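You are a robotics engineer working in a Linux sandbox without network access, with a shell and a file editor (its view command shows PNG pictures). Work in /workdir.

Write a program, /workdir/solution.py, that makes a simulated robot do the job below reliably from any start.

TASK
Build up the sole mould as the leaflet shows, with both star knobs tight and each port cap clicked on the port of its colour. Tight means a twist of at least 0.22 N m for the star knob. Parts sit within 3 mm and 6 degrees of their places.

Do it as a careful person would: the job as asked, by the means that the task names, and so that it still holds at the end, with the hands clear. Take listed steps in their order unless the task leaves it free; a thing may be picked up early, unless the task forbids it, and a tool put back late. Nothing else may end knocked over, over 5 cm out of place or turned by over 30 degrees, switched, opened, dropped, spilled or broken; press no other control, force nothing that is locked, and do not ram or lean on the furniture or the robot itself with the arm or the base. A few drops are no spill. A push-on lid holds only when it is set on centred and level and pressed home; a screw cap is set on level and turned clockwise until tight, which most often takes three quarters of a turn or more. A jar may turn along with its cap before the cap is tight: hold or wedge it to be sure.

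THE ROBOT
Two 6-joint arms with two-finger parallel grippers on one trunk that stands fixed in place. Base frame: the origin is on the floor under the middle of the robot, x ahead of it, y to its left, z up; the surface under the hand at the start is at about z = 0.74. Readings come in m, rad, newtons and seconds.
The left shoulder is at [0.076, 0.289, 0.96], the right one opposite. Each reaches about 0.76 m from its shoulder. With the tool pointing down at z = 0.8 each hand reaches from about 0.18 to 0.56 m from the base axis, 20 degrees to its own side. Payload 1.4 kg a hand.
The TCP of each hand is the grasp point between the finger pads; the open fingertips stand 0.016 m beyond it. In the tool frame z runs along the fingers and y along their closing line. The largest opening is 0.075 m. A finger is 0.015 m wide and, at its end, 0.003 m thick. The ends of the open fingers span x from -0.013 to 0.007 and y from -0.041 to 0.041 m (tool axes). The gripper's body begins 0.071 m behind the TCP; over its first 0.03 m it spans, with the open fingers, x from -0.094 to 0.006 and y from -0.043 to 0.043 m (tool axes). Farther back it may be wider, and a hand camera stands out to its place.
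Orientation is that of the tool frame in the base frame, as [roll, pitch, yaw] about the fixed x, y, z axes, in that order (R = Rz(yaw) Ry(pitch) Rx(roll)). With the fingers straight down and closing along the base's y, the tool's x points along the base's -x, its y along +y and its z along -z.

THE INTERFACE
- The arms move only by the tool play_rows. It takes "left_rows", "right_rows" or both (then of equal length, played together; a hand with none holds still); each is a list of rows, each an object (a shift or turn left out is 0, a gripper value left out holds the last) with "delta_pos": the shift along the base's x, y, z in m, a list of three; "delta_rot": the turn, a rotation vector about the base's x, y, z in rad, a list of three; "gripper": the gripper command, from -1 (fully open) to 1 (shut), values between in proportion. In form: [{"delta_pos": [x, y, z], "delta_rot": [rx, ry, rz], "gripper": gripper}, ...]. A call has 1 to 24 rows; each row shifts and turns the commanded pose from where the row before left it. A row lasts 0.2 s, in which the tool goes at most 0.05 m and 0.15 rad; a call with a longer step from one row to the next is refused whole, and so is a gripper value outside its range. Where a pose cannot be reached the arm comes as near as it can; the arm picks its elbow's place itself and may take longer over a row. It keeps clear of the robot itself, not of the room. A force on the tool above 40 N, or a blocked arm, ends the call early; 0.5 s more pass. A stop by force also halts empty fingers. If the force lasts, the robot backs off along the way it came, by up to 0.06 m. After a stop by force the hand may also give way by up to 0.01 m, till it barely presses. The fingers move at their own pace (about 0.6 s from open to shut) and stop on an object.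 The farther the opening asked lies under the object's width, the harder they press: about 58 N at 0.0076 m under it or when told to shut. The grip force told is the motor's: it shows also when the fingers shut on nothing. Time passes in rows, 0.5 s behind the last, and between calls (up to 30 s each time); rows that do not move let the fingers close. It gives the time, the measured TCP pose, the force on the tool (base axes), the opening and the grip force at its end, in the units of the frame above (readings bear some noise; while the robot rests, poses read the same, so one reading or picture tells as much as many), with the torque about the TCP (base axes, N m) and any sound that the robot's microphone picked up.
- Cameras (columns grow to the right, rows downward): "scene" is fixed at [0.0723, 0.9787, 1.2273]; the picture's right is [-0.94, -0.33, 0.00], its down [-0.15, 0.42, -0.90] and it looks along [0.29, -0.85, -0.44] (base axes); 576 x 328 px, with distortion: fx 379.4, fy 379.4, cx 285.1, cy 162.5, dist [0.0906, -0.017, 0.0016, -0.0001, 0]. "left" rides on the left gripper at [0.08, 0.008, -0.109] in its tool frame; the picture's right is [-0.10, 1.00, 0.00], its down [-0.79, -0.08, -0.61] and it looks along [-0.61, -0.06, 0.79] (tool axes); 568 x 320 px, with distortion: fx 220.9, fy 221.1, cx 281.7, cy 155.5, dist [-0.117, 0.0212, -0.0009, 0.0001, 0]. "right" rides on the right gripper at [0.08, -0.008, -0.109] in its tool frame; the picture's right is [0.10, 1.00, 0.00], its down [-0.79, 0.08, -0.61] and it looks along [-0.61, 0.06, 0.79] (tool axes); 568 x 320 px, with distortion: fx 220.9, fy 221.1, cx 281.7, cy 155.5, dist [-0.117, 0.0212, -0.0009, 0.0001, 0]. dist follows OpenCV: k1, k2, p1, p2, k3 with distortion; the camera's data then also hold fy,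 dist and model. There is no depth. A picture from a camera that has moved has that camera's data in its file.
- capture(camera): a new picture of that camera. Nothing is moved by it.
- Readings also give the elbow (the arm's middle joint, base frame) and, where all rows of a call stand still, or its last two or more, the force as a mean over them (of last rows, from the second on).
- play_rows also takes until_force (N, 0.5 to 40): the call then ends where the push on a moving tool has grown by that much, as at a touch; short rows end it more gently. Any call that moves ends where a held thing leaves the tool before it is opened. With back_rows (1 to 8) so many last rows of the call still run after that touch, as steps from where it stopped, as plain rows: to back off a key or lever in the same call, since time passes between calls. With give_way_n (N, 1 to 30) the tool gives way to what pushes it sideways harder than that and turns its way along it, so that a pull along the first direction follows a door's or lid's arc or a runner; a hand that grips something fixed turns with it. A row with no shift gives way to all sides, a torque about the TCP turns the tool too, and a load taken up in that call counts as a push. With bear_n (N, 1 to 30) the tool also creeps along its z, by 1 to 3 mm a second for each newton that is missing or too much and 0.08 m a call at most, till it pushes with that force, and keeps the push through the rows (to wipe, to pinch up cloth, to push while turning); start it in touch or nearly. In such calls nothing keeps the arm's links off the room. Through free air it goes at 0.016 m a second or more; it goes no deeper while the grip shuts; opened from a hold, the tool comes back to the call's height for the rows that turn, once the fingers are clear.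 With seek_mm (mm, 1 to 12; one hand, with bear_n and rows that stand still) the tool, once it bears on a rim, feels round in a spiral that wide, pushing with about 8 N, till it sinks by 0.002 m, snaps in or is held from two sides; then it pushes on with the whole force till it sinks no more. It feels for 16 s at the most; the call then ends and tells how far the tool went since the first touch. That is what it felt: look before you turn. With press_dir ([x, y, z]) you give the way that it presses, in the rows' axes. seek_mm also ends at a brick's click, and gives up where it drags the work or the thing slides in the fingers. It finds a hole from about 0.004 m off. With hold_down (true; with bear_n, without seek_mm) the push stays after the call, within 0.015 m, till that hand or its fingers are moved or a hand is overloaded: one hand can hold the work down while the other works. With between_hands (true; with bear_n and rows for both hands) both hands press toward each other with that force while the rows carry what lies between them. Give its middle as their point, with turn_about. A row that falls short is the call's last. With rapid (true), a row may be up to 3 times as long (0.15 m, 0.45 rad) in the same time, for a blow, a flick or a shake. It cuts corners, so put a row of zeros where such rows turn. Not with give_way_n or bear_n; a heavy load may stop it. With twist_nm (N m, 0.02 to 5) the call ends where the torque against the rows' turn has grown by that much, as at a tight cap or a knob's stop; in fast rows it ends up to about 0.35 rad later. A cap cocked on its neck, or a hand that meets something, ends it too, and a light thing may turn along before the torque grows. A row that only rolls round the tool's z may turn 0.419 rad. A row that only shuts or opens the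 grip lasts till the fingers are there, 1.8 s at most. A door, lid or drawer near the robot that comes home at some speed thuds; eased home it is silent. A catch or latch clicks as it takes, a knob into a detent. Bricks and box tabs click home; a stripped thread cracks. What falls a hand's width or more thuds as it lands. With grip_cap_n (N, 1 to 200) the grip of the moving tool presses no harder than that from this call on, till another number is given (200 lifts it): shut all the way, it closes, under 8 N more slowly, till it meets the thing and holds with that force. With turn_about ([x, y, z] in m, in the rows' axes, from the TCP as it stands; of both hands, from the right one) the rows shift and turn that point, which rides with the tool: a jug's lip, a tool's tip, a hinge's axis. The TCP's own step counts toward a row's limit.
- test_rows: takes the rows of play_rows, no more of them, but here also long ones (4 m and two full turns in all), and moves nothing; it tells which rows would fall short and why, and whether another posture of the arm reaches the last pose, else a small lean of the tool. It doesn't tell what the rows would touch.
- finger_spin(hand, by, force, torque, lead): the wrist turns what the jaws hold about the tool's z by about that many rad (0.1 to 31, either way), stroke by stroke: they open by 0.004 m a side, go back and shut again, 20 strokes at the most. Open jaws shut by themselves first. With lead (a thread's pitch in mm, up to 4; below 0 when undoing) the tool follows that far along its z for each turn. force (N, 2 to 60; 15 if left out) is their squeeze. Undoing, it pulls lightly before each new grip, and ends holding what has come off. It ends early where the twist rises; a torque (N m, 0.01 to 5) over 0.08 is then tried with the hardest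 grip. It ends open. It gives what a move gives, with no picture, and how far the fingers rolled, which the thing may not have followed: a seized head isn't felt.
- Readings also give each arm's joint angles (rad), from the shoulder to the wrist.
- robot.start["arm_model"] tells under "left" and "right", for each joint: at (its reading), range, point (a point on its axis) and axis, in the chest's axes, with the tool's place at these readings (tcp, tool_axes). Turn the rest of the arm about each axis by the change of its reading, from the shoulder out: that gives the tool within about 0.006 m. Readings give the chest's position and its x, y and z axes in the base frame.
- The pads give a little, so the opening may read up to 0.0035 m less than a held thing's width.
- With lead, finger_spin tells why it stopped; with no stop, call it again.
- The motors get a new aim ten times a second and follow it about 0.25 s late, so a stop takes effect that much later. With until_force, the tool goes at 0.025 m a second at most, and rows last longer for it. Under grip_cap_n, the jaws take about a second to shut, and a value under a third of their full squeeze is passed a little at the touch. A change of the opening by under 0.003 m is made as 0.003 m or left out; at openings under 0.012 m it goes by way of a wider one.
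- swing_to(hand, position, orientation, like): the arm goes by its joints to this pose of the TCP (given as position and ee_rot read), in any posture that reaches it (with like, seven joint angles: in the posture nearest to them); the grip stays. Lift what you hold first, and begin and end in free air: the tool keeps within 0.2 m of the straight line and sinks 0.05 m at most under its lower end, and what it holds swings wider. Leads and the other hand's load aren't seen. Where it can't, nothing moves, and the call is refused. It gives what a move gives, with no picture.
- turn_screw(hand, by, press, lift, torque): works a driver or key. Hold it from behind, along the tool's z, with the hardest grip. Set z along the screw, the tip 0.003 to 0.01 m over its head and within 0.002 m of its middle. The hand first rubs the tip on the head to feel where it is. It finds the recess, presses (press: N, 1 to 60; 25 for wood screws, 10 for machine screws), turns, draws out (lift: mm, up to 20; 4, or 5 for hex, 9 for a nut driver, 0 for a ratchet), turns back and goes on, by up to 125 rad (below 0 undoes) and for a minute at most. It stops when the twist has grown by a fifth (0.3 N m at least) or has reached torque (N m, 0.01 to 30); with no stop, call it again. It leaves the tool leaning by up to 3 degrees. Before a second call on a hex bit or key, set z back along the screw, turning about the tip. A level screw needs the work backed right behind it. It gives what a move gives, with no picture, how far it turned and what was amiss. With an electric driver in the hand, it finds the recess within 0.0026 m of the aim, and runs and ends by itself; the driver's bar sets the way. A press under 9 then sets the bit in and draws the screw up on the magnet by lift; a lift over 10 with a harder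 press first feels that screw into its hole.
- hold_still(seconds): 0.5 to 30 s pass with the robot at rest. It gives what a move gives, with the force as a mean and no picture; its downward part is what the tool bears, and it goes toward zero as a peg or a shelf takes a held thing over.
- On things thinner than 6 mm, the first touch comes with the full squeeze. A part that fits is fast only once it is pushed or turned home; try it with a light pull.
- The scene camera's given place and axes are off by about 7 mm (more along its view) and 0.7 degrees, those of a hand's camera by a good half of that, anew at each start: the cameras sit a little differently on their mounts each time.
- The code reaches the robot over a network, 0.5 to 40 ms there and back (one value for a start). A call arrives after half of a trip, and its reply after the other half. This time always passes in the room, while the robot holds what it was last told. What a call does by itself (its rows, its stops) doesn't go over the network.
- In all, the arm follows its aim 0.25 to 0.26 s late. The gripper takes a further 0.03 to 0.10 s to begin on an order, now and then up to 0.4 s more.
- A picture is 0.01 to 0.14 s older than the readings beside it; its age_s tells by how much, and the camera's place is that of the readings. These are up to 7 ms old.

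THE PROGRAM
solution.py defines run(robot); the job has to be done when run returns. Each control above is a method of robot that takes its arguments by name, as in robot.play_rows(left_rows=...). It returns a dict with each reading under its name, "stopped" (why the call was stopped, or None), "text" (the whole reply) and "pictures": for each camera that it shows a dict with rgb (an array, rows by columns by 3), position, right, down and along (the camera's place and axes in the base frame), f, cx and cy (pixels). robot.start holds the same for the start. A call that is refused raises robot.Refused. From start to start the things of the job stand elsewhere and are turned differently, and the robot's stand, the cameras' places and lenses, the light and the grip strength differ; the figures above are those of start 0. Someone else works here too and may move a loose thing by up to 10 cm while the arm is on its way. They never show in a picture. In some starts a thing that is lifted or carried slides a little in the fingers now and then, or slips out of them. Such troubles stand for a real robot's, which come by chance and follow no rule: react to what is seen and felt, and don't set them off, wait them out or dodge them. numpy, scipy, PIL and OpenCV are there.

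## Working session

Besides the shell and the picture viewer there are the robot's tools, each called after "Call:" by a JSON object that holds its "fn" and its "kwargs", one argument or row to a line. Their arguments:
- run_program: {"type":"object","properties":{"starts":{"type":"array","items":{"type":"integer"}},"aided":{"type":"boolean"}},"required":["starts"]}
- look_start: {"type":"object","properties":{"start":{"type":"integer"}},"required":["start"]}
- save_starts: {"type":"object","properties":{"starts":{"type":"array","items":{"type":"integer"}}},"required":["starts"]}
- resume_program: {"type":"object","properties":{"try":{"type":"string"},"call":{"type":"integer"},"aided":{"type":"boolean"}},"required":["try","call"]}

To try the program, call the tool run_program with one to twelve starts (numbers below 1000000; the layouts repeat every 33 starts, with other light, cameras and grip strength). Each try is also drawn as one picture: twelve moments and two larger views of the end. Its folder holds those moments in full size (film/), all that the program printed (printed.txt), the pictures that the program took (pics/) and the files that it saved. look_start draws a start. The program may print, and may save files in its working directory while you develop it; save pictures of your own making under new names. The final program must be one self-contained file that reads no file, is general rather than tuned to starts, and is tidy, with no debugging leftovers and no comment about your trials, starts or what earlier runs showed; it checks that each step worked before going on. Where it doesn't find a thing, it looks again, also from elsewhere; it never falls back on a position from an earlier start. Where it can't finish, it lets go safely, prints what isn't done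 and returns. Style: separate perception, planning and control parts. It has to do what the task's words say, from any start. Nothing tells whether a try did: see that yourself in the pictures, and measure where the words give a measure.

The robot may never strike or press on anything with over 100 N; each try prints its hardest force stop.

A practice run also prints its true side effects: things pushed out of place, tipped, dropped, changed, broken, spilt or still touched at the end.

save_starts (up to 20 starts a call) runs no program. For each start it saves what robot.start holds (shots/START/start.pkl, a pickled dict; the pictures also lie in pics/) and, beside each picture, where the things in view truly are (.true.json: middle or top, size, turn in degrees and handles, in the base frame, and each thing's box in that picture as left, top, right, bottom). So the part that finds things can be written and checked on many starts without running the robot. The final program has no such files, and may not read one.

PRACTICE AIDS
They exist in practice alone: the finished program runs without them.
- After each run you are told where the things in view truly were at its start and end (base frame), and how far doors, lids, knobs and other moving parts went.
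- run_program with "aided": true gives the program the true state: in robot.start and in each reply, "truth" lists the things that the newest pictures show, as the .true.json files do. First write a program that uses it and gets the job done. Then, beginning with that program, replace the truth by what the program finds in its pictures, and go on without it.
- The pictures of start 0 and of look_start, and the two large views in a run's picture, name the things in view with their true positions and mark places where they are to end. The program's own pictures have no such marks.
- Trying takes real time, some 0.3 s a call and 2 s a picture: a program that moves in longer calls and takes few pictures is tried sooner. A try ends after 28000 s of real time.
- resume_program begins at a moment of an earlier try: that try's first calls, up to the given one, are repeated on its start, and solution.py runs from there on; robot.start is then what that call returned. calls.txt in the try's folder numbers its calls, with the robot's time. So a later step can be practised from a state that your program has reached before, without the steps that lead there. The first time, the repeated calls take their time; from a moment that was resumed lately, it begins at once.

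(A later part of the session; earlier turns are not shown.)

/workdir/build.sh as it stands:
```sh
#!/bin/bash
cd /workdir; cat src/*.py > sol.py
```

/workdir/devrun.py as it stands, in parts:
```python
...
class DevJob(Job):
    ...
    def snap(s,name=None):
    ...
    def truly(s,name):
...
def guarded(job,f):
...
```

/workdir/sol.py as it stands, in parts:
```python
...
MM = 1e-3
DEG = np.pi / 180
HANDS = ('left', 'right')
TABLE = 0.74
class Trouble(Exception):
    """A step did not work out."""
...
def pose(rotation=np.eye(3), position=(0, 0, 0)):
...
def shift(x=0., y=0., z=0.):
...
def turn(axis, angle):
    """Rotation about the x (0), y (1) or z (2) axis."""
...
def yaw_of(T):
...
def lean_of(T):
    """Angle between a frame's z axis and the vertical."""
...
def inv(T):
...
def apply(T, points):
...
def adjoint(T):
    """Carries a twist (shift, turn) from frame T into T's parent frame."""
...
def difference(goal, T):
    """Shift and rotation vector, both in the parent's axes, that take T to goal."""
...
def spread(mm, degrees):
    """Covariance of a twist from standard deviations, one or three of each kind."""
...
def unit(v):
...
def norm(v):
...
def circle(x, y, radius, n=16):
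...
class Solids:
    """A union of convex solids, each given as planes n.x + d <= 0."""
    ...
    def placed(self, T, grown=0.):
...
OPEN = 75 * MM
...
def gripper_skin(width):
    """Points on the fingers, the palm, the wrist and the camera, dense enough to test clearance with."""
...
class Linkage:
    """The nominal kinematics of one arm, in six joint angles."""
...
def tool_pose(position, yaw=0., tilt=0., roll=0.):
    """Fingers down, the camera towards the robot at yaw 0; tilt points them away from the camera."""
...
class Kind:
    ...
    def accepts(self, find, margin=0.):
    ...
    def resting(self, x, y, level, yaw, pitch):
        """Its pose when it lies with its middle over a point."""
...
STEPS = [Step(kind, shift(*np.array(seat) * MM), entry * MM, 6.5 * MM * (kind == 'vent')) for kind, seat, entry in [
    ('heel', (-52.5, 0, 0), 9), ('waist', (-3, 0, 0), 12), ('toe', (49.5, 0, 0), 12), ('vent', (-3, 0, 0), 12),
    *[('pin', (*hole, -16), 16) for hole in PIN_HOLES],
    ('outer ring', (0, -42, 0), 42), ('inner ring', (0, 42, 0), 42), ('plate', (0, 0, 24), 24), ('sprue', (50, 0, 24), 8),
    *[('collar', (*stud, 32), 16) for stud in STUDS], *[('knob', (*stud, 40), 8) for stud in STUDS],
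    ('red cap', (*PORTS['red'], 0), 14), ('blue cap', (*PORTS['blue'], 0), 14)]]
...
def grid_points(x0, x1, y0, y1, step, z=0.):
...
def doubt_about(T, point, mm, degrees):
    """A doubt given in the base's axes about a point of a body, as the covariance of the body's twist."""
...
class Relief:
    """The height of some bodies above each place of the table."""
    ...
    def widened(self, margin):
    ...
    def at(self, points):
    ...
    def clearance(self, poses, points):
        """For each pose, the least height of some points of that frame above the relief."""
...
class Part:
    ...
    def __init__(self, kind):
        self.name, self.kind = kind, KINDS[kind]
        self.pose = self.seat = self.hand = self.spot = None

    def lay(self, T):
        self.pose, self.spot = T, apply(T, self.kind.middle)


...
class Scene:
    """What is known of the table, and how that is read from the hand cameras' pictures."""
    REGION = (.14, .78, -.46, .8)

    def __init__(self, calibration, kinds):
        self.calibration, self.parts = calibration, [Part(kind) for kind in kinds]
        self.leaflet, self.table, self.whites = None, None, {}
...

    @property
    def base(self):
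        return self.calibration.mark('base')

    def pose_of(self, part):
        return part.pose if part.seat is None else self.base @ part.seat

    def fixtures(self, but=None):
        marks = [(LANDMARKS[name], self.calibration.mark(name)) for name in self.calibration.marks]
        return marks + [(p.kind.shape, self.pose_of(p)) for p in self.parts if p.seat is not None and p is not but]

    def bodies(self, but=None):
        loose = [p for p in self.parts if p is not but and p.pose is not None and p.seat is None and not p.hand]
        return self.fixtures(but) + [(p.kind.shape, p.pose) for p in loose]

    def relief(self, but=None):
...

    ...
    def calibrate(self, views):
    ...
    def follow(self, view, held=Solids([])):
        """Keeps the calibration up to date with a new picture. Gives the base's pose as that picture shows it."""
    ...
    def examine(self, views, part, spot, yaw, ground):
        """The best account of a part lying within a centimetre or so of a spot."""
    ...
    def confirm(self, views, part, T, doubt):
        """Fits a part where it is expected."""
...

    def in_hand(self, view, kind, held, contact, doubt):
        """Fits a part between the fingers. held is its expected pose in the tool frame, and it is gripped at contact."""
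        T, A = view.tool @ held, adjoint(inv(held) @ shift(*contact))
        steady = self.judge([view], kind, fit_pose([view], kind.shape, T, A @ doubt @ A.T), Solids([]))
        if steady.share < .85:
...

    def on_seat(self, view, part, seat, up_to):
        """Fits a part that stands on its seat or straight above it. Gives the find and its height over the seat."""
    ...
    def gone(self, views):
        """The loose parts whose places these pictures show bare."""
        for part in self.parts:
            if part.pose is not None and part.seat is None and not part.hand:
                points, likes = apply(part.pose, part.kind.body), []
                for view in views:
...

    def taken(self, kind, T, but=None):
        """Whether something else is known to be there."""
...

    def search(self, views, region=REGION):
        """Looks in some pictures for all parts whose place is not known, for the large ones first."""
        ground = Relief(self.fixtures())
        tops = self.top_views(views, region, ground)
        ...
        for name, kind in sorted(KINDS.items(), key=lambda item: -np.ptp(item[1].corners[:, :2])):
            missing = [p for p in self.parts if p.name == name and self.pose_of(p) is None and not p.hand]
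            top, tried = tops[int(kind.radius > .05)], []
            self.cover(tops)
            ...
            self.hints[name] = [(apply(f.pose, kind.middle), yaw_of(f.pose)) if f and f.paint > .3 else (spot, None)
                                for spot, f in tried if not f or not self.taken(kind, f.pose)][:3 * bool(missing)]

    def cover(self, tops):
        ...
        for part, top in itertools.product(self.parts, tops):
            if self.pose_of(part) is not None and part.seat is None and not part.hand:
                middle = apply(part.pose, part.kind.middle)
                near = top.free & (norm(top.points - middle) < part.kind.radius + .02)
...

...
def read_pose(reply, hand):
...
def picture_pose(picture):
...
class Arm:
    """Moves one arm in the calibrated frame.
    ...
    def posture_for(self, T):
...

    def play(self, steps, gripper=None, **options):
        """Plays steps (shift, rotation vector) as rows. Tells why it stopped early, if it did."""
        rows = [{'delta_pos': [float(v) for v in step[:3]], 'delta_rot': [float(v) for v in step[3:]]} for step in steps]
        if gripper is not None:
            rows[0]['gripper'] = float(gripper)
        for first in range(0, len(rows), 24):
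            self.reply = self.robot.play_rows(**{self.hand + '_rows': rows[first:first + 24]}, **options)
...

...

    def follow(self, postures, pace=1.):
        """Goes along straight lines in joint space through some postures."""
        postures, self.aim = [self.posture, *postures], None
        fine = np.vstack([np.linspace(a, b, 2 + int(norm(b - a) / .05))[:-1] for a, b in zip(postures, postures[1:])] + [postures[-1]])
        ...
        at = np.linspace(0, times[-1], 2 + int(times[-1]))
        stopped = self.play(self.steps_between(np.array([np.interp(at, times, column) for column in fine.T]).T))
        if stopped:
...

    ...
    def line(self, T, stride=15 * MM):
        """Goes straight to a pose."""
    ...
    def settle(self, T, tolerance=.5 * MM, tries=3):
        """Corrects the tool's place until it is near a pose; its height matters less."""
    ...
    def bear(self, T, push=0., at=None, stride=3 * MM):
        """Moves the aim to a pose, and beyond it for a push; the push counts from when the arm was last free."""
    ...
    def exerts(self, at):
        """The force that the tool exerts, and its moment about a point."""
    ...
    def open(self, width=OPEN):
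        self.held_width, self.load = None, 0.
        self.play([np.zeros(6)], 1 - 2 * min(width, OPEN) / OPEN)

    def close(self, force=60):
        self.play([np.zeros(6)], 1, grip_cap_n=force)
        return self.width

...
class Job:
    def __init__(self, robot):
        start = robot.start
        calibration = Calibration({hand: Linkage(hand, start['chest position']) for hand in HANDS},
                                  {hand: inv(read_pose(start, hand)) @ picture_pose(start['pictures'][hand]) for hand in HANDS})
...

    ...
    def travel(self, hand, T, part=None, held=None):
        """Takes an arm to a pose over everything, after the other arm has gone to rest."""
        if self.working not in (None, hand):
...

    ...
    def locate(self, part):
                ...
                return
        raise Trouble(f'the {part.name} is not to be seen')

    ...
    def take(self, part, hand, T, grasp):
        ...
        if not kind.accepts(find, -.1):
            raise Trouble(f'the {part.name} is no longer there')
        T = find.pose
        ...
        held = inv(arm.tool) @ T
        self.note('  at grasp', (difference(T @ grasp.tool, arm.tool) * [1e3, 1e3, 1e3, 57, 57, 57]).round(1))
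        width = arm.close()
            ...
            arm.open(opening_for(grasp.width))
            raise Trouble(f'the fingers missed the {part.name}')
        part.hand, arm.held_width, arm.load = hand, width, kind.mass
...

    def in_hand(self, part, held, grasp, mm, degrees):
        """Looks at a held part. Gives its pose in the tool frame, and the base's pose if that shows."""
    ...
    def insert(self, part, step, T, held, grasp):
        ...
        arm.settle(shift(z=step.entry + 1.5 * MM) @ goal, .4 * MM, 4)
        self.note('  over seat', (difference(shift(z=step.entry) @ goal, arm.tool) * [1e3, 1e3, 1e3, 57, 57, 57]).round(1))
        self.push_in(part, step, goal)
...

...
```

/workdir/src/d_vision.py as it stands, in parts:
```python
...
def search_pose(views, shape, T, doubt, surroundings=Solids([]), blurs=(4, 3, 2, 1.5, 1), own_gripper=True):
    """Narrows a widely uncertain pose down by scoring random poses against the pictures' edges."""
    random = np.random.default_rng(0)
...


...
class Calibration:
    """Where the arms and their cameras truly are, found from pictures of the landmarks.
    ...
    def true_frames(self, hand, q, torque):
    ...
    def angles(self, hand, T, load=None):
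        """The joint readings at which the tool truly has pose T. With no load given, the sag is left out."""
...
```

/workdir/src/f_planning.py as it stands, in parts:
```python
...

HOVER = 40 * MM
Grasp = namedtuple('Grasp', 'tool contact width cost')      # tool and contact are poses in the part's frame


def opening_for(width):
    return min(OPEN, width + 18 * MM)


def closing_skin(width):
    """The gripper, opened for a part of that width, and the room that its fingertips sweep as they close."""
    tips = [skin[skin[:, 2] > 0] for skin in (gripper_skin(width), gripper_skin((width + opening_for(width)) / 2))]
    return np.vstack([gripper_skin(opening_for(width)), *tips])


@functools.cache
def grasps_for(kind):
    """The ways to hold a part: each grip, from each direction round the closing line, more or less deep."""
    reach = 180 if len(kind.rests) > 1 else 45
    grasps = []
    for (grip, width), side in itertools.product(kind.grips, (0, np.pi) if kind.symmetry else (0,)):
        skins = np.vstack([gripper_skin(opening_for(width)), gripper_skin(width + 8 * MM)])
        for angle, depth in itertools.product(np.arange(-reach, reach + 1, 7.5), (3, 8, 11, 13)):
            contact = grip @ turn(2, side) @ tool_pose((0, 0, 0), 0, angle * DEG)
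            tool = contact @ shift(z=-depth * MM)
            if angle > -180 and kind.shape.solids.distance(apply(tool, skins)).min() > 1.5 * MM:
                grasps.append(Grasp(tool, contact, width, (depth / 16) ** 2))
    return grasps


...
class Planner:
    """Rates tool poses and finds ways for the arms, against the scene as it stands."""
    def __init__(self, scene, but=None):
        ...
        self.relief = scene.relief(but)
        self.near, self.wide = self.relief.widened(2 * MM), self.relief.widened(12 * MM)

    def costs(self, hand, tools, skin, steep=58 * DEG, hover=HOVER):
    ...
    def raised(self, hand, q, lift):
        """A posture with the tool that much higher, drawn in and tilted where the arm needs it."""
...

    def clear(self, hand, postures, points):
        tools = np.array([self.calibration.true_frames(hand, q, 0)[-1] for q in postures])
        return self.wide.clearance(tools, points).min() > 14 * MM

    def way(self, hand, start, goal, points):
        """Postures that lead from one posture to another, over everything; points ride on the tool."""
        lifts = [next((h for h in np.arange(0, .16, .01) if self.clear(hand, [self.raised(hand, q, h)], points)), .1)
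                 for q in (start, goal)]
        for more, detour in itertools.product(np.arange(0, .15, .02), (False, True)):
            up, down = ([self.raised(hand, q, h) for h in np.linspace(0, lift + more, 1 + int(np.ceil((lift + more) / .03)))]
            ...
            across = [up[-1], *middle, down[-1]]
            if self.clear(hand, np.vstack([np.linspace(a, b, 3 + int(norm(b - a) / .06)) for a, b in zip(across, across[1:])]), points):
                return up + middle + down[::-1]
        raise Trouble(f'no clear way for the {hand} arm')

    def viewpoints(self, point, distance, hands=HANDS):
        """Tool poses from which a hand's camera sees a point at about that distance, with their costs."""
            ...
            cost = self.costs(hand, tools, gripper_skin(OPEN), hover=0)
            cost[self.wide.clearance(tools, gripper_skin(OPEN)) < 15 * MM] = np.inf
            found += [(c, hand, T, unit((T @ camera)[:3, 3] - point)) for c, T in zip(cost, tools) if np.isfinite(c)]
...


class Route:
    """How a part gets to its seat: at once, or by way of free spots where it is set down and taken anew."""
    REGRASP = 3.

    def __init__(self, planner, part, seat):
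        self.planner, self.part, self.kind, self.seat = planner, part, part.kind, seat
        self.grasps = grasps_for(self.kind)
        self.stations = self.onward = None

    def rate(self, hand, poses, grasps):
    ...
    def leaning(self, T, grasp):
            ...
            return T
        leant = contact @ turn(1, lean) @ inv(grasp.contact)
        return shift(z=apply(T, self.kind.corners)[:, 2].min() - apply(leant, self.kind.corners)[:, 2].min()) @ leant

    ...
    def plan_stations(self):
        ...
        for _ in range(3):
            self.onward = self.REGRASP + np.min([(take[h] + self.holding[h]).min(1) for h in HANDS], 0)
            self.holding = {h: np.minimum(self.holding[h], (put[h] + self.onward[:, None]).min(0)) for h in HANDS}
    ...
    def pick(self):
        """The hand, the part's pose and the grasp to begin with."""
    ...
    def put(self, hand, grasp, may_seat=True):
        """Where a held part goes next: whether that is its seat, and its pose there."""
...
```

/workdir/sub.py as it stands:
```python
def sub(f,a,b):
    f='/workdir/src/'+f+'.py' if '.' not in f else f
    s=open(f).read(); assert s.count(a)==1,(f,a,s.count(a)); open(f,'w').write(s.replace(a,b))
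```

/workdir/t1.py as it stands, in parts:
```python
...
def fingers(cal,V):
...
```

View /workdir/start0/pics/000_scene.png

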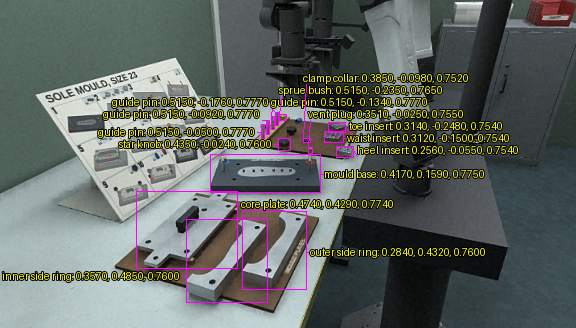

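```bash
cd /workdir; cp -r src src_old1; cat > /tmp/e1.py <<'EOF'
import sys; sys.path.insert(0,'/workdir')
from sub import sub
# Grasp with depth
sub('f_planning',"""HOVER = 40 * MM
Grasp = namedtuple('Grasp', 'tool contact width cost')      # tool and contact are poses in the part's frame
""","""HOVER = 40 * MM
CLEARANCE = 14 * MM
CLUTTER = TABLE + 38 * MM       # a part that has not been found may reach this high


class Grasp(namedtuple('Grasp', 'tool depth width')):
    \"\"\"The tool's pose in a part's frame, and how far beyond the TCP the fingers touch the part.\"\"\"

    @property
    def contact(self):
        return self.tool @ shift(z=self.depth)

    @property
    def held(self):
        return inv(self.tool)

    @property
    def cost(self):
        return (self.depth / (16 * MM)) ** 2
""")
sub('f_planning',"""            contact = grip @ turn(2, side) @ tool_pose((0, 0, 0), 0, angle * DEG)
            tool = contact @ shift(z=-depth * MM)
""","""            tool = grip @ turn(2, side) @ tool_pose((0, 0, 0), 0, angle * DEG) @ shift(z=-depth * MM)
""")
sub('f_planning',"Grasp(tool, contact, width, (depth / 16) ** 2)","Grasp(tool, depth * MM, width)")
sub('f_planning',"""        self.near, self.wide = self.relief.widened(2 * MM), self.relief.widened(12 * MM)
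""","""        self.near, self.wide, self.safe = (self.relief.widened(margin * MM) for margin in (2, 12, 12))
        self.safe.height = np.maximum(self.safe.height, CLUTTER)
""")
sub('f_planning',"""    def clear(self, hand, postures, points):
        tools = np.array([self.calibration.true_frames(hand, q, 0)[-1] for q in postures])
        return self.wide.clearance(tools, points).min() > 14 * MM

    def way(self, hand, start, goal, points):
        \"\"\"Postures that lead from one posture to another, over everything; points ride on the tool.\"\"\"
        lifts = [next((h for h in np.arange(0, .16, .01) if self.clear(hand, [self.raised(hand, q, h)], points)), .1)
                 for q in (start, goal)]
""","""    def room(self, hand, postures, points):
        tools = np.array([self.calibration.true_frames(hand, q, 0)[-1] for q in postures])
        return self.safe.clearance(tools, points).min()

    def way(self, hand, start, goal, points):
        \"\"\"Postures that lead up from one posture, then over everything to another; points ride on the tool.\"\"\"
        lifts = [next((h for h in np.arange(0, .16, .01) if self.room(hand, [self.raised(hand, q, h)], points) > CLEARANCE), .1)
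                 for q in (start, goal)]
        most, best = 0, None
""")
sub('f_planning',"""            if self.clear(hand, np.vstack([np.linspace(a, b, 3 + int(norm(b - a) / .06)) for a, b in zip(across, across[1:])]), points):
                return up + middle + down[::-1]
        raise Trouble(f'no clear way for the {hand} arm')
""","""            room = self.room(hand, np.vstack([np.linspace(a, b, 3 + int(norm(b - a) / .06)) for a, b in zip(across, across[1:])]), points)
            if room > most:
                most, best = room, (up[1:], middle + down[::-1])
            if room > CLEARANCE:
                break
        if best is None:
            raise Trouble(f'no clear way for the {hand} arm')
        return best
""")
sub('f_planning',"cost[self.wide.clearance(tools, gripper_skin(OPEN)) < 15 * MM] = np.inf","cost[self.safe.clearance(tools, gripper_skin(OPEN)) < CLEARANCE + MM] = np.inf")
sub('f_planning',"""    REGRASP = 3.

    def __init__(self, planner, part, seat):
        self.planner, self.part, self.kind, self.seat = planner, part, part.kind, seat
""","""
    def __init__(self, planner, part, seat):
        self.planner, self.part, self.kind, self.seat = planner, part, part.kind, seat
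        self.regrasp = 6. if part.name == 'pin' else 3.
""")
s=open('/workdir/src/f_planning.py').read().replace('self.REGRASP','self.regrasp').replace('inv(grasp.contact)','inv(grasp.contact)'); open('/workdir/src/f_planning.py','w').write(s)
sub('e_scene',"self.pose = self.seat = self.hand = self.spot = None","self.pose = self.spot = self.seat = self.hand = self.grasp = None")
sub('e_scene','''    def in_hand(self, view, kind, held, contact, doubt):
        """Fits a part between the fingers. held is its expected pose in the tool frame, and it is gripped at contact."""
        T, A = view.tool @ held, adjoint(inv(held) @ shift(*contact))
''','''    def in_hand(self, view, part, doubt):
        """Fits a part between the fingers, and gives its pose in the tool frame. The doubt is about the point of contact."""
        kind, T, A = part.kind, view.tool @ part.grasp.held, adjoint(part.grasp.contact)
''')
sub('e_scene',"""    def search(self, views, region=REGION):
        \"\"\"Looks in some pictures for all parts whose place is not known, for the large ones first.\"\"\"
""","""    def search(self, views, region=REGION, wanted=None):
        \"\"\"Looks in some pictures for all parts whose place is not known, for the large ones first.\"\"\"
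""")
sub('e_scene',"""            missing = [p for p in self.parts if p.name == name and self.pose_of(p) is None and not p.hand]
""","""            missing = sorted((p for p in self.parts if p.name == name and p.missing), key=lambda p: p is wanted)
""")
sub('e_scene',"""    def lay(self, T):
""","""    @property
    def loose(self):
        return self.pose is not None and self.seat is None and not self.hand

    @property
    def missing(self):
        return self.pose is None and self.seat is None and not self.hand

    def lay(self, T):
""")
sub('e_scene',"""        loose = [p for p in self.parts if p is not but and p.pose is not None and p.seat is None and not p.hand]
        return self.fixtures(but) + [(p.kind.shape, p.pose) for p in loose]
""","""        return self.fixtures(but) + [(p.kind.shape, p.pose) for p in self.parts if p.loose and p is not but]
""")
sub('e_scene',"            if part.pose is not None and part.seat is None and not part.hand:\n","            if part.loose:\n")
sub('e_scene',"            if self.pose_of(part) is not None and part.seat is None and not part.hand:\n","            if part.loose:\n")
sub('e_scene',"[:3 * bool(missing)]","[:5 * bool(missing)]")
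sub('g_control',"""    def follow(self, postures, pace=1.):
        \"\"\"Goes along straight lines in joint space through some postures.\"\"\"
""","""    def follow(self, postures, pace=1., opening=None):
        \"\"\"Goes along straight lines in joint space through some postures.\"\"\"
""")
sub('g_control',"for column in fine.T]).T))","for column in fine.T]).T), opening)")
sub('g_control',"""    def play(self, steps, gripper=None, **options):""","""    def play(self, steps, opening=None, **options):""")
sub('g_control',"""        if gripper is not None:
            rows[0]['gripper'] = float(gripper)
""","""        if opening is not None:
            rows[0]['gripper'] = float(1 - 2 * min(opening, OPEN) / OPEN)
""")
sub('g_control',"self.play([np.zeros(6)], 1 - 2 * min(width, OPEN) / OPEN)","self.play([np.zeros(6)], width)")
sub('g_control',"self.play([np.zeros(6)], 1, grip_cap_n=force)","self.play([np.zeros(6)], 0., grip_cap_n=force)")
EOF
python /tmp/e1.py
cat > src/h_job.py <<'EOF'


# ======================================================================================
# The job
# ======================================================================================

# Tool poses (x, y, z, yaw, tilt) from which each hand surveys the table; the last one is its place of rest.
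SURVEY = {
    'right': [(.30, -.22, .90, 0, -15), (.38, -.22, .90, 0, -10), (.46, -.22, .90, 0, 0), (.54, -.20, .90, 0, 18),
              (.48, -.05, .90, 0, 18), (.39, -.05, .90, 0, 0), (.31, -.04, .90, 0, -15), (.32, .07, .94, 30, 12),
              (.40, .04, .92, 100, 10), (.33, .0, .95, 110, 0), (.42, -.12, .92, 90, -10), (.40, -.16, .90, -80, -10),
              (.30, -.44, .95, -30, 0)],
    'left': [(.30, .14, .93, 0, -15), (.40, .14, .93, 0, -3), (.50, .14, .92, 0, 15), (.42, .08, .92, 60, -5),
             (.51, .30, .92, 0, 10), (.40, .30, .96, 0, -4), (.30, .32, .93, 0, -15), (.38, .30, .92, 80, -10),
             (.30, .50, .93, 0, -10), (.39, .50, .93, 0, 0), (.48, .50, .92, 0, 15), (.42, .42, .92, -70, -5),
             (.34, .30, .93, -60, -10), (.28, .52, .95, 35, 0)],
}
# Where a part is aimed, relative to its seat, in one try after another.
AIMS = np.vstack([np.zeros((2, 2)), circle(0, 0, 1.8, 6)[[0, 3, 1, 4, 2, 5]], circle(0, 0, 3.2, 8)[[0, 4, 2, 6, 1, 5, 3, 7]]]) * MM
GRAVITY = 9.81


def survey_pose(x, y, z, yaw, tilt):
    return tool_pose((x, y, z), yaw * DEG, tilt * DEG)


def show(d):
    return (d * [1e3, 1e3, 1e3, 57.3, 57.3, 57.3]).round(1)


class Missed(Trouble):
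    """The part is not where the fingers went for it."""


class Job:
    def __init__(self, robot):
        start = robot.start
        calibration = Calibration({hand: Linkage(hand, start['chest position']) for hand in HANDS},
                                  {hand: inv(read_pose(start, hand)) @ picture_pose(start['pictures'][hand]) for hand in HANDS})
        self.scene = Scene(calibration, [step.kind for step in STEPS])
        self.arms = {hand: Arm(robot, hand, calibration) for hand in HANDS}
        self.working = None

    def note(self, *words):
        print(*words)

    def keep(self, *things):
        pass

    # ---- getting about and looking -----------------------------------------------------------

    def survey(self):
        """Pictures the whole table, calibrates the arms from those pictures and finds the parts."""
        views = []
        self.arms['right'].follow([self.arms['right'].linkage.angles(survey_pose(*SURVEY['right'][-1]))])
        for hand, arm in self.arms.items():
            for place in SURVEY[hand]:
                arm.follow([arm.linkage.angles(survey_pose(*place))])
                views.append(arm.look())
        self.scene.calibrate(views)
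        self.scene.search(views)
        self.keep('survey', None, views, None)
        for part in self.scene.parts:
            if part.missing:
                self.note('missing', part.name)
                self.follow_hints(part)

    def travel(self, hand, T, opening=None):
        """Takes an arm to a pose over everything, after the other arm has gone to rest."""
        if self.working not in (None, hand):
            self.rest()
        self.working, arm, part = hand, self.arms[hand], self.held_by(hand)
        points = [gripper_skin(round(width, 3)) for width in (arm.width, opening) if width is not None]
        if part:
            radius, corners = part.kind.radius, part.kind.corners
            inner = grid_points(-radius, radius, -radius, radius, .012, corners[:, 2].min())
            points.append(apply(part.grasp.held, np.vstack([corners, inner[part.kind.shape.solids.distance(inner) < 8 * MM]])))
        up, onward = Planner(self.scene).way(hand, arm.posture, arm.posture_for(T), np.vstack(points))
        if opening is not None and opening > arm.width + 3 * MM and up:
            arm.follow(up)
            up = []
        arm.follow(up + onward, .6 if part else 1., opening)

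    def held_by(self, hand):
        return next((part for part in self.scene.parts if part.hand == hand), None)

    def rest(self):
        if self.working:
            self.travel(self.working, survey_pose(*SURVEY[self.working][-1]))
        self.working = None

    def look(self, hand):
        view, part = self.arms[hand].look(), self.held_by(hand)
        self.scene.locate([view])
        view.base = self.scene.follow(view, part.kind.shape.solids.placed(view.tool @ part.grasp.held, 2 * MM) if part else Solids([]))
        return view

    def close_views(self, point, count, distance, before=(), axis=np.zeros(3)):
        """Adds to some pictures of a place more from near by and from other sides, by choice along an axis."""
        options, views = Planner(self.scene).viewpoints(point, distance), list(before)

        def cost(option):
            strain, hand, T, way = option
            alike = sum(3 * max(0, 1 - norm(way - unit(view.camera[:3, 3] - point))) for view in views)
            return (strain + alike + (np.arccos(way[2]) / DEG - 38) ** 2 / 300 + .5 * (hand != self.working) - 4 * abs(way @ axis)
                    + .1 * norm(self.scene.calibration.angles(hand, T) - self.arms[hand].posture))

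        for _ in range(count if options else 0):
            _, hand, T, _ = min(options, key=cost)
            self.travel(hand, T, OPEN)
            views.append(self.look(hand))
        self.scene.locate(views)
        return views

    def overview(self):
        views = []
        for hand in sorted(HANDS, key=lambda hand: hand != self.working):
            for place in SURVEY[hand]:
                self.travel(hand, survey_pose(*place), OPEN)
                views.append(self.look(hand))
        self.scene.locate(views)
        return views

    # ---- finding a part ------------------------------------------------------------------------

    def inspect(self, part, spot, yaw=None):
        """Looks closely for a part at a spot, and takes its pose from there. Tells whether it is there."""
        kind, scene, expected, views, axis = part.kind, self.scene, part.pose, [], np.zeros(3)
        for count in (2, 1, 1):
            views = self.close_views(spot, count, max(.175, 2 * kind.radius), views, axis)
            finds = [scene.examine(views, part, spot, yaw if kind.symmetry == 1 else None, Relief(scene.fixtures()))]
            if expected is not None:
                finds.append(scene.confirm(views, part, expected, doubt_about(expected, kind.middle, (2, 2, .5), (1, 1, 2))))
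            finds = [find for find in finds if find and not scene.taken(kind, find.pose, part)]
            find = max(finds, key=lambda find: find.score, default=None)
            self.note('  inspect', part.name, [f'{f.share:.2f}' for f in finds], find and
                      f'paint {find.paint:.2f} ends {find.ends:.1f} lean {lean_of(find.pose) / DEG:.0f} {(apply(find.pose, kind.middle) - spot) * 1e3}')
            self.keep('inspect', part.name, views, find.pose if find else shift(*spot))
            if not find or not kind.accepts(find, -.15) or kind.accepts(find, .05) and (not kind.ends or find.ends > .7):
                break
            axis = find.pose[:3, 2] * bool(kind.ends)
        part.pose = None
        if find and kind.accepts(find):
            part.lay(find.pose)
        for other in list(scene.gone(views)):
            if other is not part:
                self.note('  gone', other.name)
                other.pose = None
        return part.loose

    def follow_hints(self, part):
        hints = self.scene.hints.get(part.name, [])
        while hints:
            if self.inspect(part, *hints.pop(0)):
                return True
        return False

    def locate(self, part):
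        """Finds where a part lies now: where it was last, or near there, or anywhere on the table."""
        scene = self.scene

        def check():
            return part.loose and self.inspect(part, part.spot, yaw_of(part.pose)) or self.follow_hints(part)

        if check():
            return
        for distance in (.22, .28) if part.spot is not None else ():
            (x, y, _), reach = part.spot, .65 * distance
            views = self.close_views(part.spot, 4, distance)
            self.keep('near', part.name, views, shift(*part.spot))
            scene.search(views, (x - reach, x + reach, y - reach, y + reach), part)
            if check():
                return
        for _ in range(2):
            views = self.overview()
            self.keep('overview', part.name, views, None)
            scene.search(views, wanted=part)
            if check():
                return
        raise Trouble(f'the {part.name} is not to be seen')

    # ---- taking and setting down -----------------------------------------------------------------

    def take(self, part, hand, T, grasp):
        arm, kind = self.arms[hand], part.kind
        self.travel(hand, shift(z=HOVER) @ T @ grasp.tool, opening_for(grasp.width))
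        view = self.look(hand)
        find = self.scene.confirm([view], part, T, doubt_about(T, kind.middle, (1, 1, .3), (.3, .3, 1)))
        self.note('  before', f'{find.share:.2f} paint {find.paint:.2f}', show(difference(find.pose, T)))
        self.keep('before', part.name, [view], find.pose)
        if not kind.accepts(find, -.12):
            raise Missed(f'the {part.name} is no longer there')
        goal = find.pose @ grasp.tool
        arm.line(shift(z=14 * MM) @ goal)
        arm.line(shift(z=3 * MM) @ goal, 5 * MM)
        arm.settle(goal, .7 * MM)
        self.note('  at grasp', show(difference(goal, arm.tool)))
        held = inv(arm.tool) @ find.pose
        if norm(difference(goal, arm.tool)[:3]) > 4 * MM or not -6 * MM < arm.close() - grasp.width < 5 * MM:
            self.note('  missed', arm.width)
            arm.open(opening_for(grasp.width))
            arm.line(shift(z=HOVER) @ goal)
            raise Missed(f'the fingers missed the {part.name}')
        self.note('  width', arm.width, grasp.width)
        part.hand, part.grasp = hand, grasp._replace(tool=inv(shift(y=-(held @ grasp.contact)[1, 3]) @ held))
        arm.hold(kind.mass)
        arm.bear(shift(z=HOVER) @ arm.tool, -kind.mass * GRAVITY, stride=8 * MM)
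        self.check_grasp(part, (1, .5, .5), (1.5, 2, 3))

    def check_grasp(self, part, mm=(.5, .3, .5), degrees=(.5, 1, 1)):
        """Looks how a part sits between the fingers. Gives the base's pose as the same picture shows it."""
        view = self.look(part.hand)
        find = self.scene.in_hand(view, part, spread(np.array(mm), np.array(degrees)))
        self.note('  in hand', f'{find.share:.2f} p{find.paint:.2f} e{find.ends:.1f}', show(difference(find.pose @ part.grasp.contact, shift(z=part.grasp.depth))),
                  'base', None if view.base is None else show(difference(view.base, self.scene.base)))
        self.keep('hand', part.name, [view], view.tool @ find.pose)
        part.grasp = part.grasp._replace(tool=inv(find.pose))
        return self.scene.base if view.base is None else view.base

    def held_pose(self, part):
        return self.arms[part.hand].tool @ part.grasp.held

    def lower(self, part, T, floor, force):
        """Lowers a held part towards a pose, pushing harder while it sticks. Gives the height that is left."""
        arm, push, height = self.arms[part.hand], 0, self.held_pose(part)[2, 3] - T[2, 3]
        while True:
            stopped = arm.bear(shift(z=max(height - 7 * MM, floor - 3 * MM)) @ T @ part.grasp.tool, push, apply(T, part.kind.middle))
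            before, height = height, self.held_pose(part)[2, 3] - T[2, 3]
            self.note(f'    lower {push:.0f} N', show(difference(self.held_pose(part), T)), stopped or arm.exerts(T[:3, 3]).round(2) * [1, 1, 1, 10, 10, 10])
            if stopped or height < floor + MM and floor > 0:
                return height
            if before - height < MM:
                if push >= force(height):
                    return height
                push += 3

    def let_go(self, part):
        """Takes the strain out of the arm, opens the fingers and lifts them clear."""
        arm = self.arms[part.hand]
        arm.bear(arm.tool, part.kind.mass * GRAVITY)
        part.lay(self.held_pose(part))
        part.hand = None
        arm.open(part.grasp.width + 14 * MM)
        arm.line(shift(z=HOVER) @ arm.tool, 10 * MM)

    def set_down(self, part, T):
        arm, kind = self.arms[part.hand], part.kind
        self.travel(part.hand, shift(z=25 * MM) @ T @ part.grasp.tool)
        self.check_grasp(part)
        arm.line(shift(z=7 * MM) @ T @ part.grasp.tool)
        self.lower(part, T, 0, lambda height: 0)
        self.let_go(part)
        pitch = min(kind.rests, key=lambda pitch: abs(pitch - lean_of(T)))
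        part.lay(kind.resting(*part.spot[:2], apply(T, kind.corners)[:, 2].min(),
                              np.arctan2(-T[1, 2], -T[0, 2]) if np.sin(pitch) > .1 else yaw_of(T), pitch))

    # ---- fitting a part ----------------------------------------------------------------------------

    def insert(self, part, step, seat):
        """Brings a held part onto its seat, given in the base's frame. Tells whether it went there."""
        arm, scene = self.arms[part.hand], self.scene
        self.travel(part.hand, shift(z=step.entry + 22 * MM) @ scene.base @ seat @ part.grasp.tool)
        self.check_grasp(part)
        for aim in AIMS:
            arm.line(shift(z=step.entry + 8 * MM) @ scene.base @ seat @ part.grasp.tool, 5 * MM)
            T = shift(*aim) @ self.check_grasp(part) @ seat
            arm.settle(shift(z=step.entry + 2.5 * MM) @ T @ part.grasp.tool, .4 * MM, 4)
            self.note('  over seat', show(difference(self.held_pose(part), shift(z=step.entry) @ T)))
            height = self.lower(part, T, step.release, lambda height: 3 if height > step.entry - 2.5 * MM or height < MM else 15)
            if height < step.release + 2 * MM:
                return True
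            arm.bear(shift(z=step.entry + 5 * MM) @ T @ part.grasp.tool, stride=5 * MM)
        return False

    def check_seat(self, part, step, seat):
        view = self.look(self.working)
        find, height = self.scene.on_seat(view, part, seat, step.entry + 4 * MM)
        self.note('  on seat', f'{find.share:.2f} paint {find.paint:.2f} ends {find.ends:.1f} height {height * 1e3:.1f}')
        self.keep('seated', part.name, [view], find.pose)
        part.seat = seat
        return True

    def choose(self, step):
        """Of several like parts, the one that lies as far to the left as this seat does among theirs."""
        parts = [p for p in self.scene.parts if p.name == step.kind and p.seat is None]
        seats = sorted([s for s in STEPS if s.kind == step.kind][-len(parts):], key=lambda s: (self.scene.base @ s.seat)[1, 3])
        parts.sort(key=lambda p: 0 if p.spot is None else p.spot[1])
        return next(part for part, other in zip(parts, seats) if other is step)

    def install(self, step):
        part, scene = self.choose(step), self.scene
        for _ in range(10):
            try:
                self.locate(part)
                route = Route(Planner(scene, part), part, scene.base @ shift(z=step.release) @ step.seat)
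                hand, T, grasp = route.pick()
                self.note(part.name, hand, f'cost {route.total:.1f} tilt {np.arccos(-(T @ grasp.tool)[2, 2]) / DEG:.0f} depth {grasp.depth * 1e3:.0f}')
                self.take(part, hand, T, grasp)
                at_seat, T = route.put(hand, part.grasp)
                seat = step.seat @ inv(route.seat) @ T
                if at_seat and self.insert(part, step, seat):
                    self.let_go(part)
                    if self.check_seat(part, step, seat):
                        return
                else:
                    self.set_down(part, route.put(hand, part.grasp, False)[1] if at_seat else T)
            except Missed as trouble:
                self.note(trouble)
            except Dropped as trouble:
                self.note(trouble)
                part.spot, part.pose, part.hand = apply(self.held_pose(part), part.kind.middle), None, None
                part.spot[2] = scene.relief().at(part.spot) + .01
                self.arms[self.working].hold(None)
        raise Trouble(f'the {part.name} does not go onto its seat')
EOF
python - <<'EOF'
import sys; sys.path.insert(0,'/workdir')
from sub import sub
sub('g_control',"""    def open(self, width=OPEN):
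        self.held_width, self.load = None, 0.
""","""    def hold(self, mass):
        \"\"\"Takes note of a part of that mass between the fingers, or of none.\"\"\"
        self.held_width, self.load, self.aim = None if mass is None else self.width, mass or 0., None

    def open(self, width=OPEN):
        self.hold(None)
""")
EOF
./build.sh; python -c "import sol"
cat > solution.py <<'EOF'
import sys; sys.path.insert(0,'/workdir')
from devrun import *
def run(robot):
    job=DevJob(robot)
    def f():
        job.survey(); job.snap()
        for st in STEPS[:14]:
            job.install(st); job.truly(st.kind); job.snap()
    guarded(job,f)
EOF
```

```text
(no output)
```

Call:
{"fn": "run_program", "kwargs": {
  "starts": [0,1,3,4],
  "aided": true
}}

```text
start 0: the program ran to its end; ended at 215 s after 181 calls; force stops 0; side effects: none; picture: runs/020_start0/film.png
truly, at the start (base frame, m): mould base middle [0.417, 0.159, 0.775], turned 19.0 degrees; outer side ring middle [0.284, 0.432, 0.76], turned -91.0 degrees; inner side ring middle [0.357, 0.485, 0.76], turned 86.0 degrees; core plate middle [0.474, 0.429, 0.774], turned -91.0 degrees; heel insert middle [0.256, -0.055, 0.754], turned -180.0 degrees; waist insert middle [0.312, -0.15, 0.754], turned -90.0 degrees; toe insert middle [0.314, -0.248, 0.754], turned -139.0 degrees; vent plug middle [0.351, -0.025, 0.755], turned 126.0 degrees; guide pin middle [0.515, -0.05, 0.777], turned -90.0 degrees; guide pin middle [0.515, -0.092, 0.777], turned -90.0 degrees; guide pin middle [0.515, -0.134, 0.777], turned -90.0 degrees; guide pin middle [0.515, -0.176, 0.777], turned -90.0 degrees; sprue bush middle [0.515, -0.235, 0.765], turned -90.0 degrees; clamp collar middle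 [0.385, -0.098, 0.752], turned -90.0 degrees; clamp collar middle [0.567, -0.186, 0.744], turned -56.0 degrees; star knob middle [0.435, -0.024, 0.76], turned 116.0 degrees
truly, at the end (base frame, m): mould base middle [0.417, 0.159, 0.775], turned 19.0 degrees; outer side ring middle [0.284, 0.432, 0.76], turned -91.0 degrees; inner side ring middle [0.357, 0.485, 0.76], turned 86.0 degrees; core plate middle [0.474, 0.429, 0.774], turned -91.0 degrees; heel insert middle [0.256, -0.055, 0.754], turned -180.0 degrees; waist insert middle [0.312, -0.15, 0.754], turned -90.0 degrees; toe insert middle [0.314, -0.248, 0.754], turned -139.0 degrees; vent plug middle [0.351, -0.025, 0.755], turned 126.0 degrees; guide pin middle [0.515, -0.05, 0.777], turned -90.0 degrees; guide pin middle [0.515, -0.092, 0.777], turned -90.0 degrees; guide pin middle [0.515, -0.134, 0.777], turned -90.0 degrees; guide pin middle [0.515, -0.176, 0.777], turned -90.0 degrees; sprue bush middle [0.515, -0.235, 0.765], turned -90.0 degrees; clamp collar middle [0.385, -0.098, 0.752], turned -90.0 degrees; clamp collar middle [0.567, -0.186, 0.744], turned -56.0 degrees; star knob middle [0.435, -0.024, 0.76], turned 116.0 degrees
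EXC

start 1: the program ran to its end; ended at 214 s after 181 calls; force stops 0; side effects: none; picture: runs/020_start1/film.png
truly, at the start (base frame, m): mould base middle [0.457, 0.255, 0.775], turned 89.0 degrees; outer side ring middle [0.393, 0.552, 0.76], turned -90.0 degrees; inner side ring middle [0.476, 0.551, 0.76], turned -90.0 degrees; core plate middle [0.583, 0.551, 0.774], turned -90.0 degrees; heel insert middle [0.354, 0.039, 0.754], turned 130.0 degrees; waist insert middle [0.382, -0.067, 0.754], turned 111.0 degrees; toe insert middle [0.381, -0.155, 0.754], turned -156.0 degrees; vent plug middle [0.47, 0.02, 0.755], turned -76.0 degrees; guide pin middle [0.615, 0.05, 0.777], turned -90.0 degrees; guide pin middle [0.615, 0.008, 0.777], turned -90.0 degrees; guide pin middle [0.615, -0.034, 0.777], turned -90.0 degrees; guide pin middle [0.615, -0.076, 0.777], turned -90.0 degrees; sprue bush middle [0.511, -0.12, 0.759], turned -20.0 degrees; clamp collar middle [0.429, 0.004, 0.752], turned 97.0 degrees; clamp collar middle [0.493, -0.075, 0.752], turned -79.0 degrees; star knob middle [0.429, 0.068, 0.76], turned -70.0 degrees
truly, at the end (base frame, m): mould base middle [0.457, 0.255, 0.775], turned 89.0 degrees; outer side ring middle [0.393, 0.552, 0.76], turned -90.0 degrees; inner side ring middle [0.476, 0.551, 0.76], turned -90.0 degrees; core plate middle [0.583, 0.551, 0.774], turned -90.0 degrees; heel insert middle [0.354, 0.039, 0.754], turned 130.0 degrees; waist insert middle [0.382, -0.067, 0.754], turned 111.0 degrees; toe insert middle [0.381, -0.155, 0.754], turned -156.0 degrees; vent plug middle [0.47, 0.02, 0.755], turned -76.0 degrees; guide pin middle [0.615, 0.05, 0.777], turned -90.0 degrees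; guide pin middle [0.615, 0.008, 0.777], turned -90.0 degrees; guide pin middle [0.615, -0.034, 0.777], turned -90.0 degrees; guide pin middle [0.615, -0.076, 0.777], turned -90.0 degrees; sprue bush middle [0.511, -0.12, 0.759], turned -20.0 degrees; clamp collar middle [0.429, 0.004, 0.752], turned 97.0 degrees; clamp collar middle [0.493, -0.075, 0.752], turned -79.0 degrees; star knob middle [0.429, 0.068, 0.76], turned -70.0 degrees
EXC

start 3: the program ran to its end; ended at 439 s after 356 calls; force stops 0; side effects: none; picture: runs/020_start3/film.png
truly, at the start (base frame, m): mould base middle [0.466, 0.255, 0.775], turned -90.0 degrees; outer side ring middle [0.333, 0.589, 0.76], turned -95.0 degrees; inner side ring middle [0.416, 0.582, 0.76], turned -95.0 degrees; core plate middle [0.522, 0.572, 0.774], turned -95.0 degrees; heel insert middle [0.335, 0.042, 0.754], turned 147.0 degrees; waist insert middle [0.319, -0.052, 0.754], turned -126.0 degrees; toe insert middle [0.387, -0.154, 0.754], turned -161.0 degrees; vent plug middle [0.414, 0.092, 0.747], turned -46.0 degrees; guide pin middle [0.565, 0.05, 0.777], turned -90.0 degrees; guide pin middle [0.565, 0.008, 0.777], turned -90.0 degrees; guide pin middle [0.565, -0.034, 0.777], turned -90.0 degrees; guide pin middle [0.565, -0.076, 0.777], turned -90.0 degrees; sprue bush middle [0.618, -0.084, 0.751], turned 16.0 degrees; clamp collar middle [0.435, 0.002, 0.752], turned -90.0 degrees; clamp collar middle [0.435, -0.054, 0.752], turned -90.0 degrees; star knob middle [0.498, 0.04, 0.76], turned -90.0 degrees
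truly, at the end (base frame, m): mould base middle [0.466, 0.255, 0.775], turned -90.0 degrees; outer side ring middle [0.333, 0.589, 0.76], turned -95.0 degrees; inner side ring middle [0.416, 0.582, 0.76], turned -95.0 degrees; core plate middle [0.522, 0.572, 0.774], turned -95.0 degrees; heel insert middle [0.466, 0.307, 0.768], turned -90.0 degrees; waist insert middle [0.466, 0.258, 0.768], turned -91.0 degrees; toe insert middle [0.466, 0.206, 0.768], turned -90.0 degrees; guide pin middle [0.565, -0.034, 0.777], turned -90.0 degrees; guide pin middle [0.565, -0.076, 0.777], turned -90.0 degrees; sprue bush middle [0.618, -0.084, 0.751], turned 16.0 degrees; clamp collar middle [0.435, 0.002, 0.752], turned -90.0 degrees; clamp collar middle [0.435, -0.054, 0.752], turned -90.0 degrees; star knob middle [0.498, 0.04, 0.76], turned -90.0 degrees; star knob middle [0.487, -0.04, 0.76], turned -25.0 degrees; red port cap middle [0.47, -0.147, 0.757], turned 147.0 degrees; blue port cap middle [0.625, -0.134, 0.749], turned 49.0 degrees
EXC

start 4: the program ran to its end; ended at 225 s after 184 calls; force stops 0; side effects: none; picture: runs/020_start4/film.png
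truly, at the start (base frame, m): mould base middle [0.346, 0.306, 0.775], turned -92.0 degrees; inner side ring middle [0.324, 0.605, 0.76], turned -90.0 degrees; core plate middle [0.43, 0.605, 0.774], turned -90.0 degrees; heel insert middle [0.207, 0.122, 0.754], turned 131.0 degrees; waist insert middle [0.241, 0.005, 0.754], turned 169.0 degrees; toe insert middle [0.223, -0.09, 0.754], turned 24.0 degrees; vent plug middle [0.384, 0.144, 0.747], turned 21.0 degrees; guide pin middle [0.465, 0.1, 0.777], turned -90.0 degrees; guide pin middle [0.465, 0.058, 0.777], turned -90.0 degrees; guide pin middle [0.465, 0.016, 0.777], turned -90.0 degrees; guide pin middle [0.465, -0.026, 0.777], turned -90.0 degrees; sprue bush middle [0.339, -0.004, 0.759], turned 177.0 degrees; clamp collar middle [0.319, 0.042, 0.752], turned 52.0 degrees; clamp collar middle [0.312, -0.008, 0.752], turned 172.0 degrees; star knob middle [0.398, 0.09, 0.76], turned -90.0 degrees; star knob middle [0.301, 0.113, 0.76], turned -17.0 degrees
truly, at the end (base frame, m): mould base middle [0.346, 0.306, 0.775], turned -92.0 degrees; outer side ring middle [0.2, 0.642, 0.76], turned 83.0 degrees; inner side ring middle [0.324, 0.605, 0.76], turned -90.0 degrees; core plate middle [0.43, 0.605, 0.774], turned -90.0 degrees; heel insert middle [0.207, 0.122, 0.754], turned 131.0 degrees; waist insert middle [0.241, 0.005, 0.754], turned 169.0 degrees; toe insert middle [0.223, -0.09, 0.754], turned 24.0 degrees; vent plug middle [0.384, 0.144, 0.747], turned 21.0 degrees; guide pin middle [0.465, 0.1, 0.777], turned -90.0 degrees; guide pin middle [0.465, 0.058, 0.777], turned -90.0 degrees; guide pin middle [0.465, 0.016, 0.777], turned -90.0 degrees; guide pin middle [0.465, -0.026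, 0.777], turned -90.0 degrees; sprue bush middle [0.339, -0.004, 0.759], turned 177.0 degrees; clamp collar middle [0.319, 0.042, 0.752], turned 52.0 degrees; clamp collar middle [0.312, -0.008, 0.752], turned 172.0 degrees; star knob middle [0.398, 0.09, 0.76], turned -90.0 degrees
EXC
```

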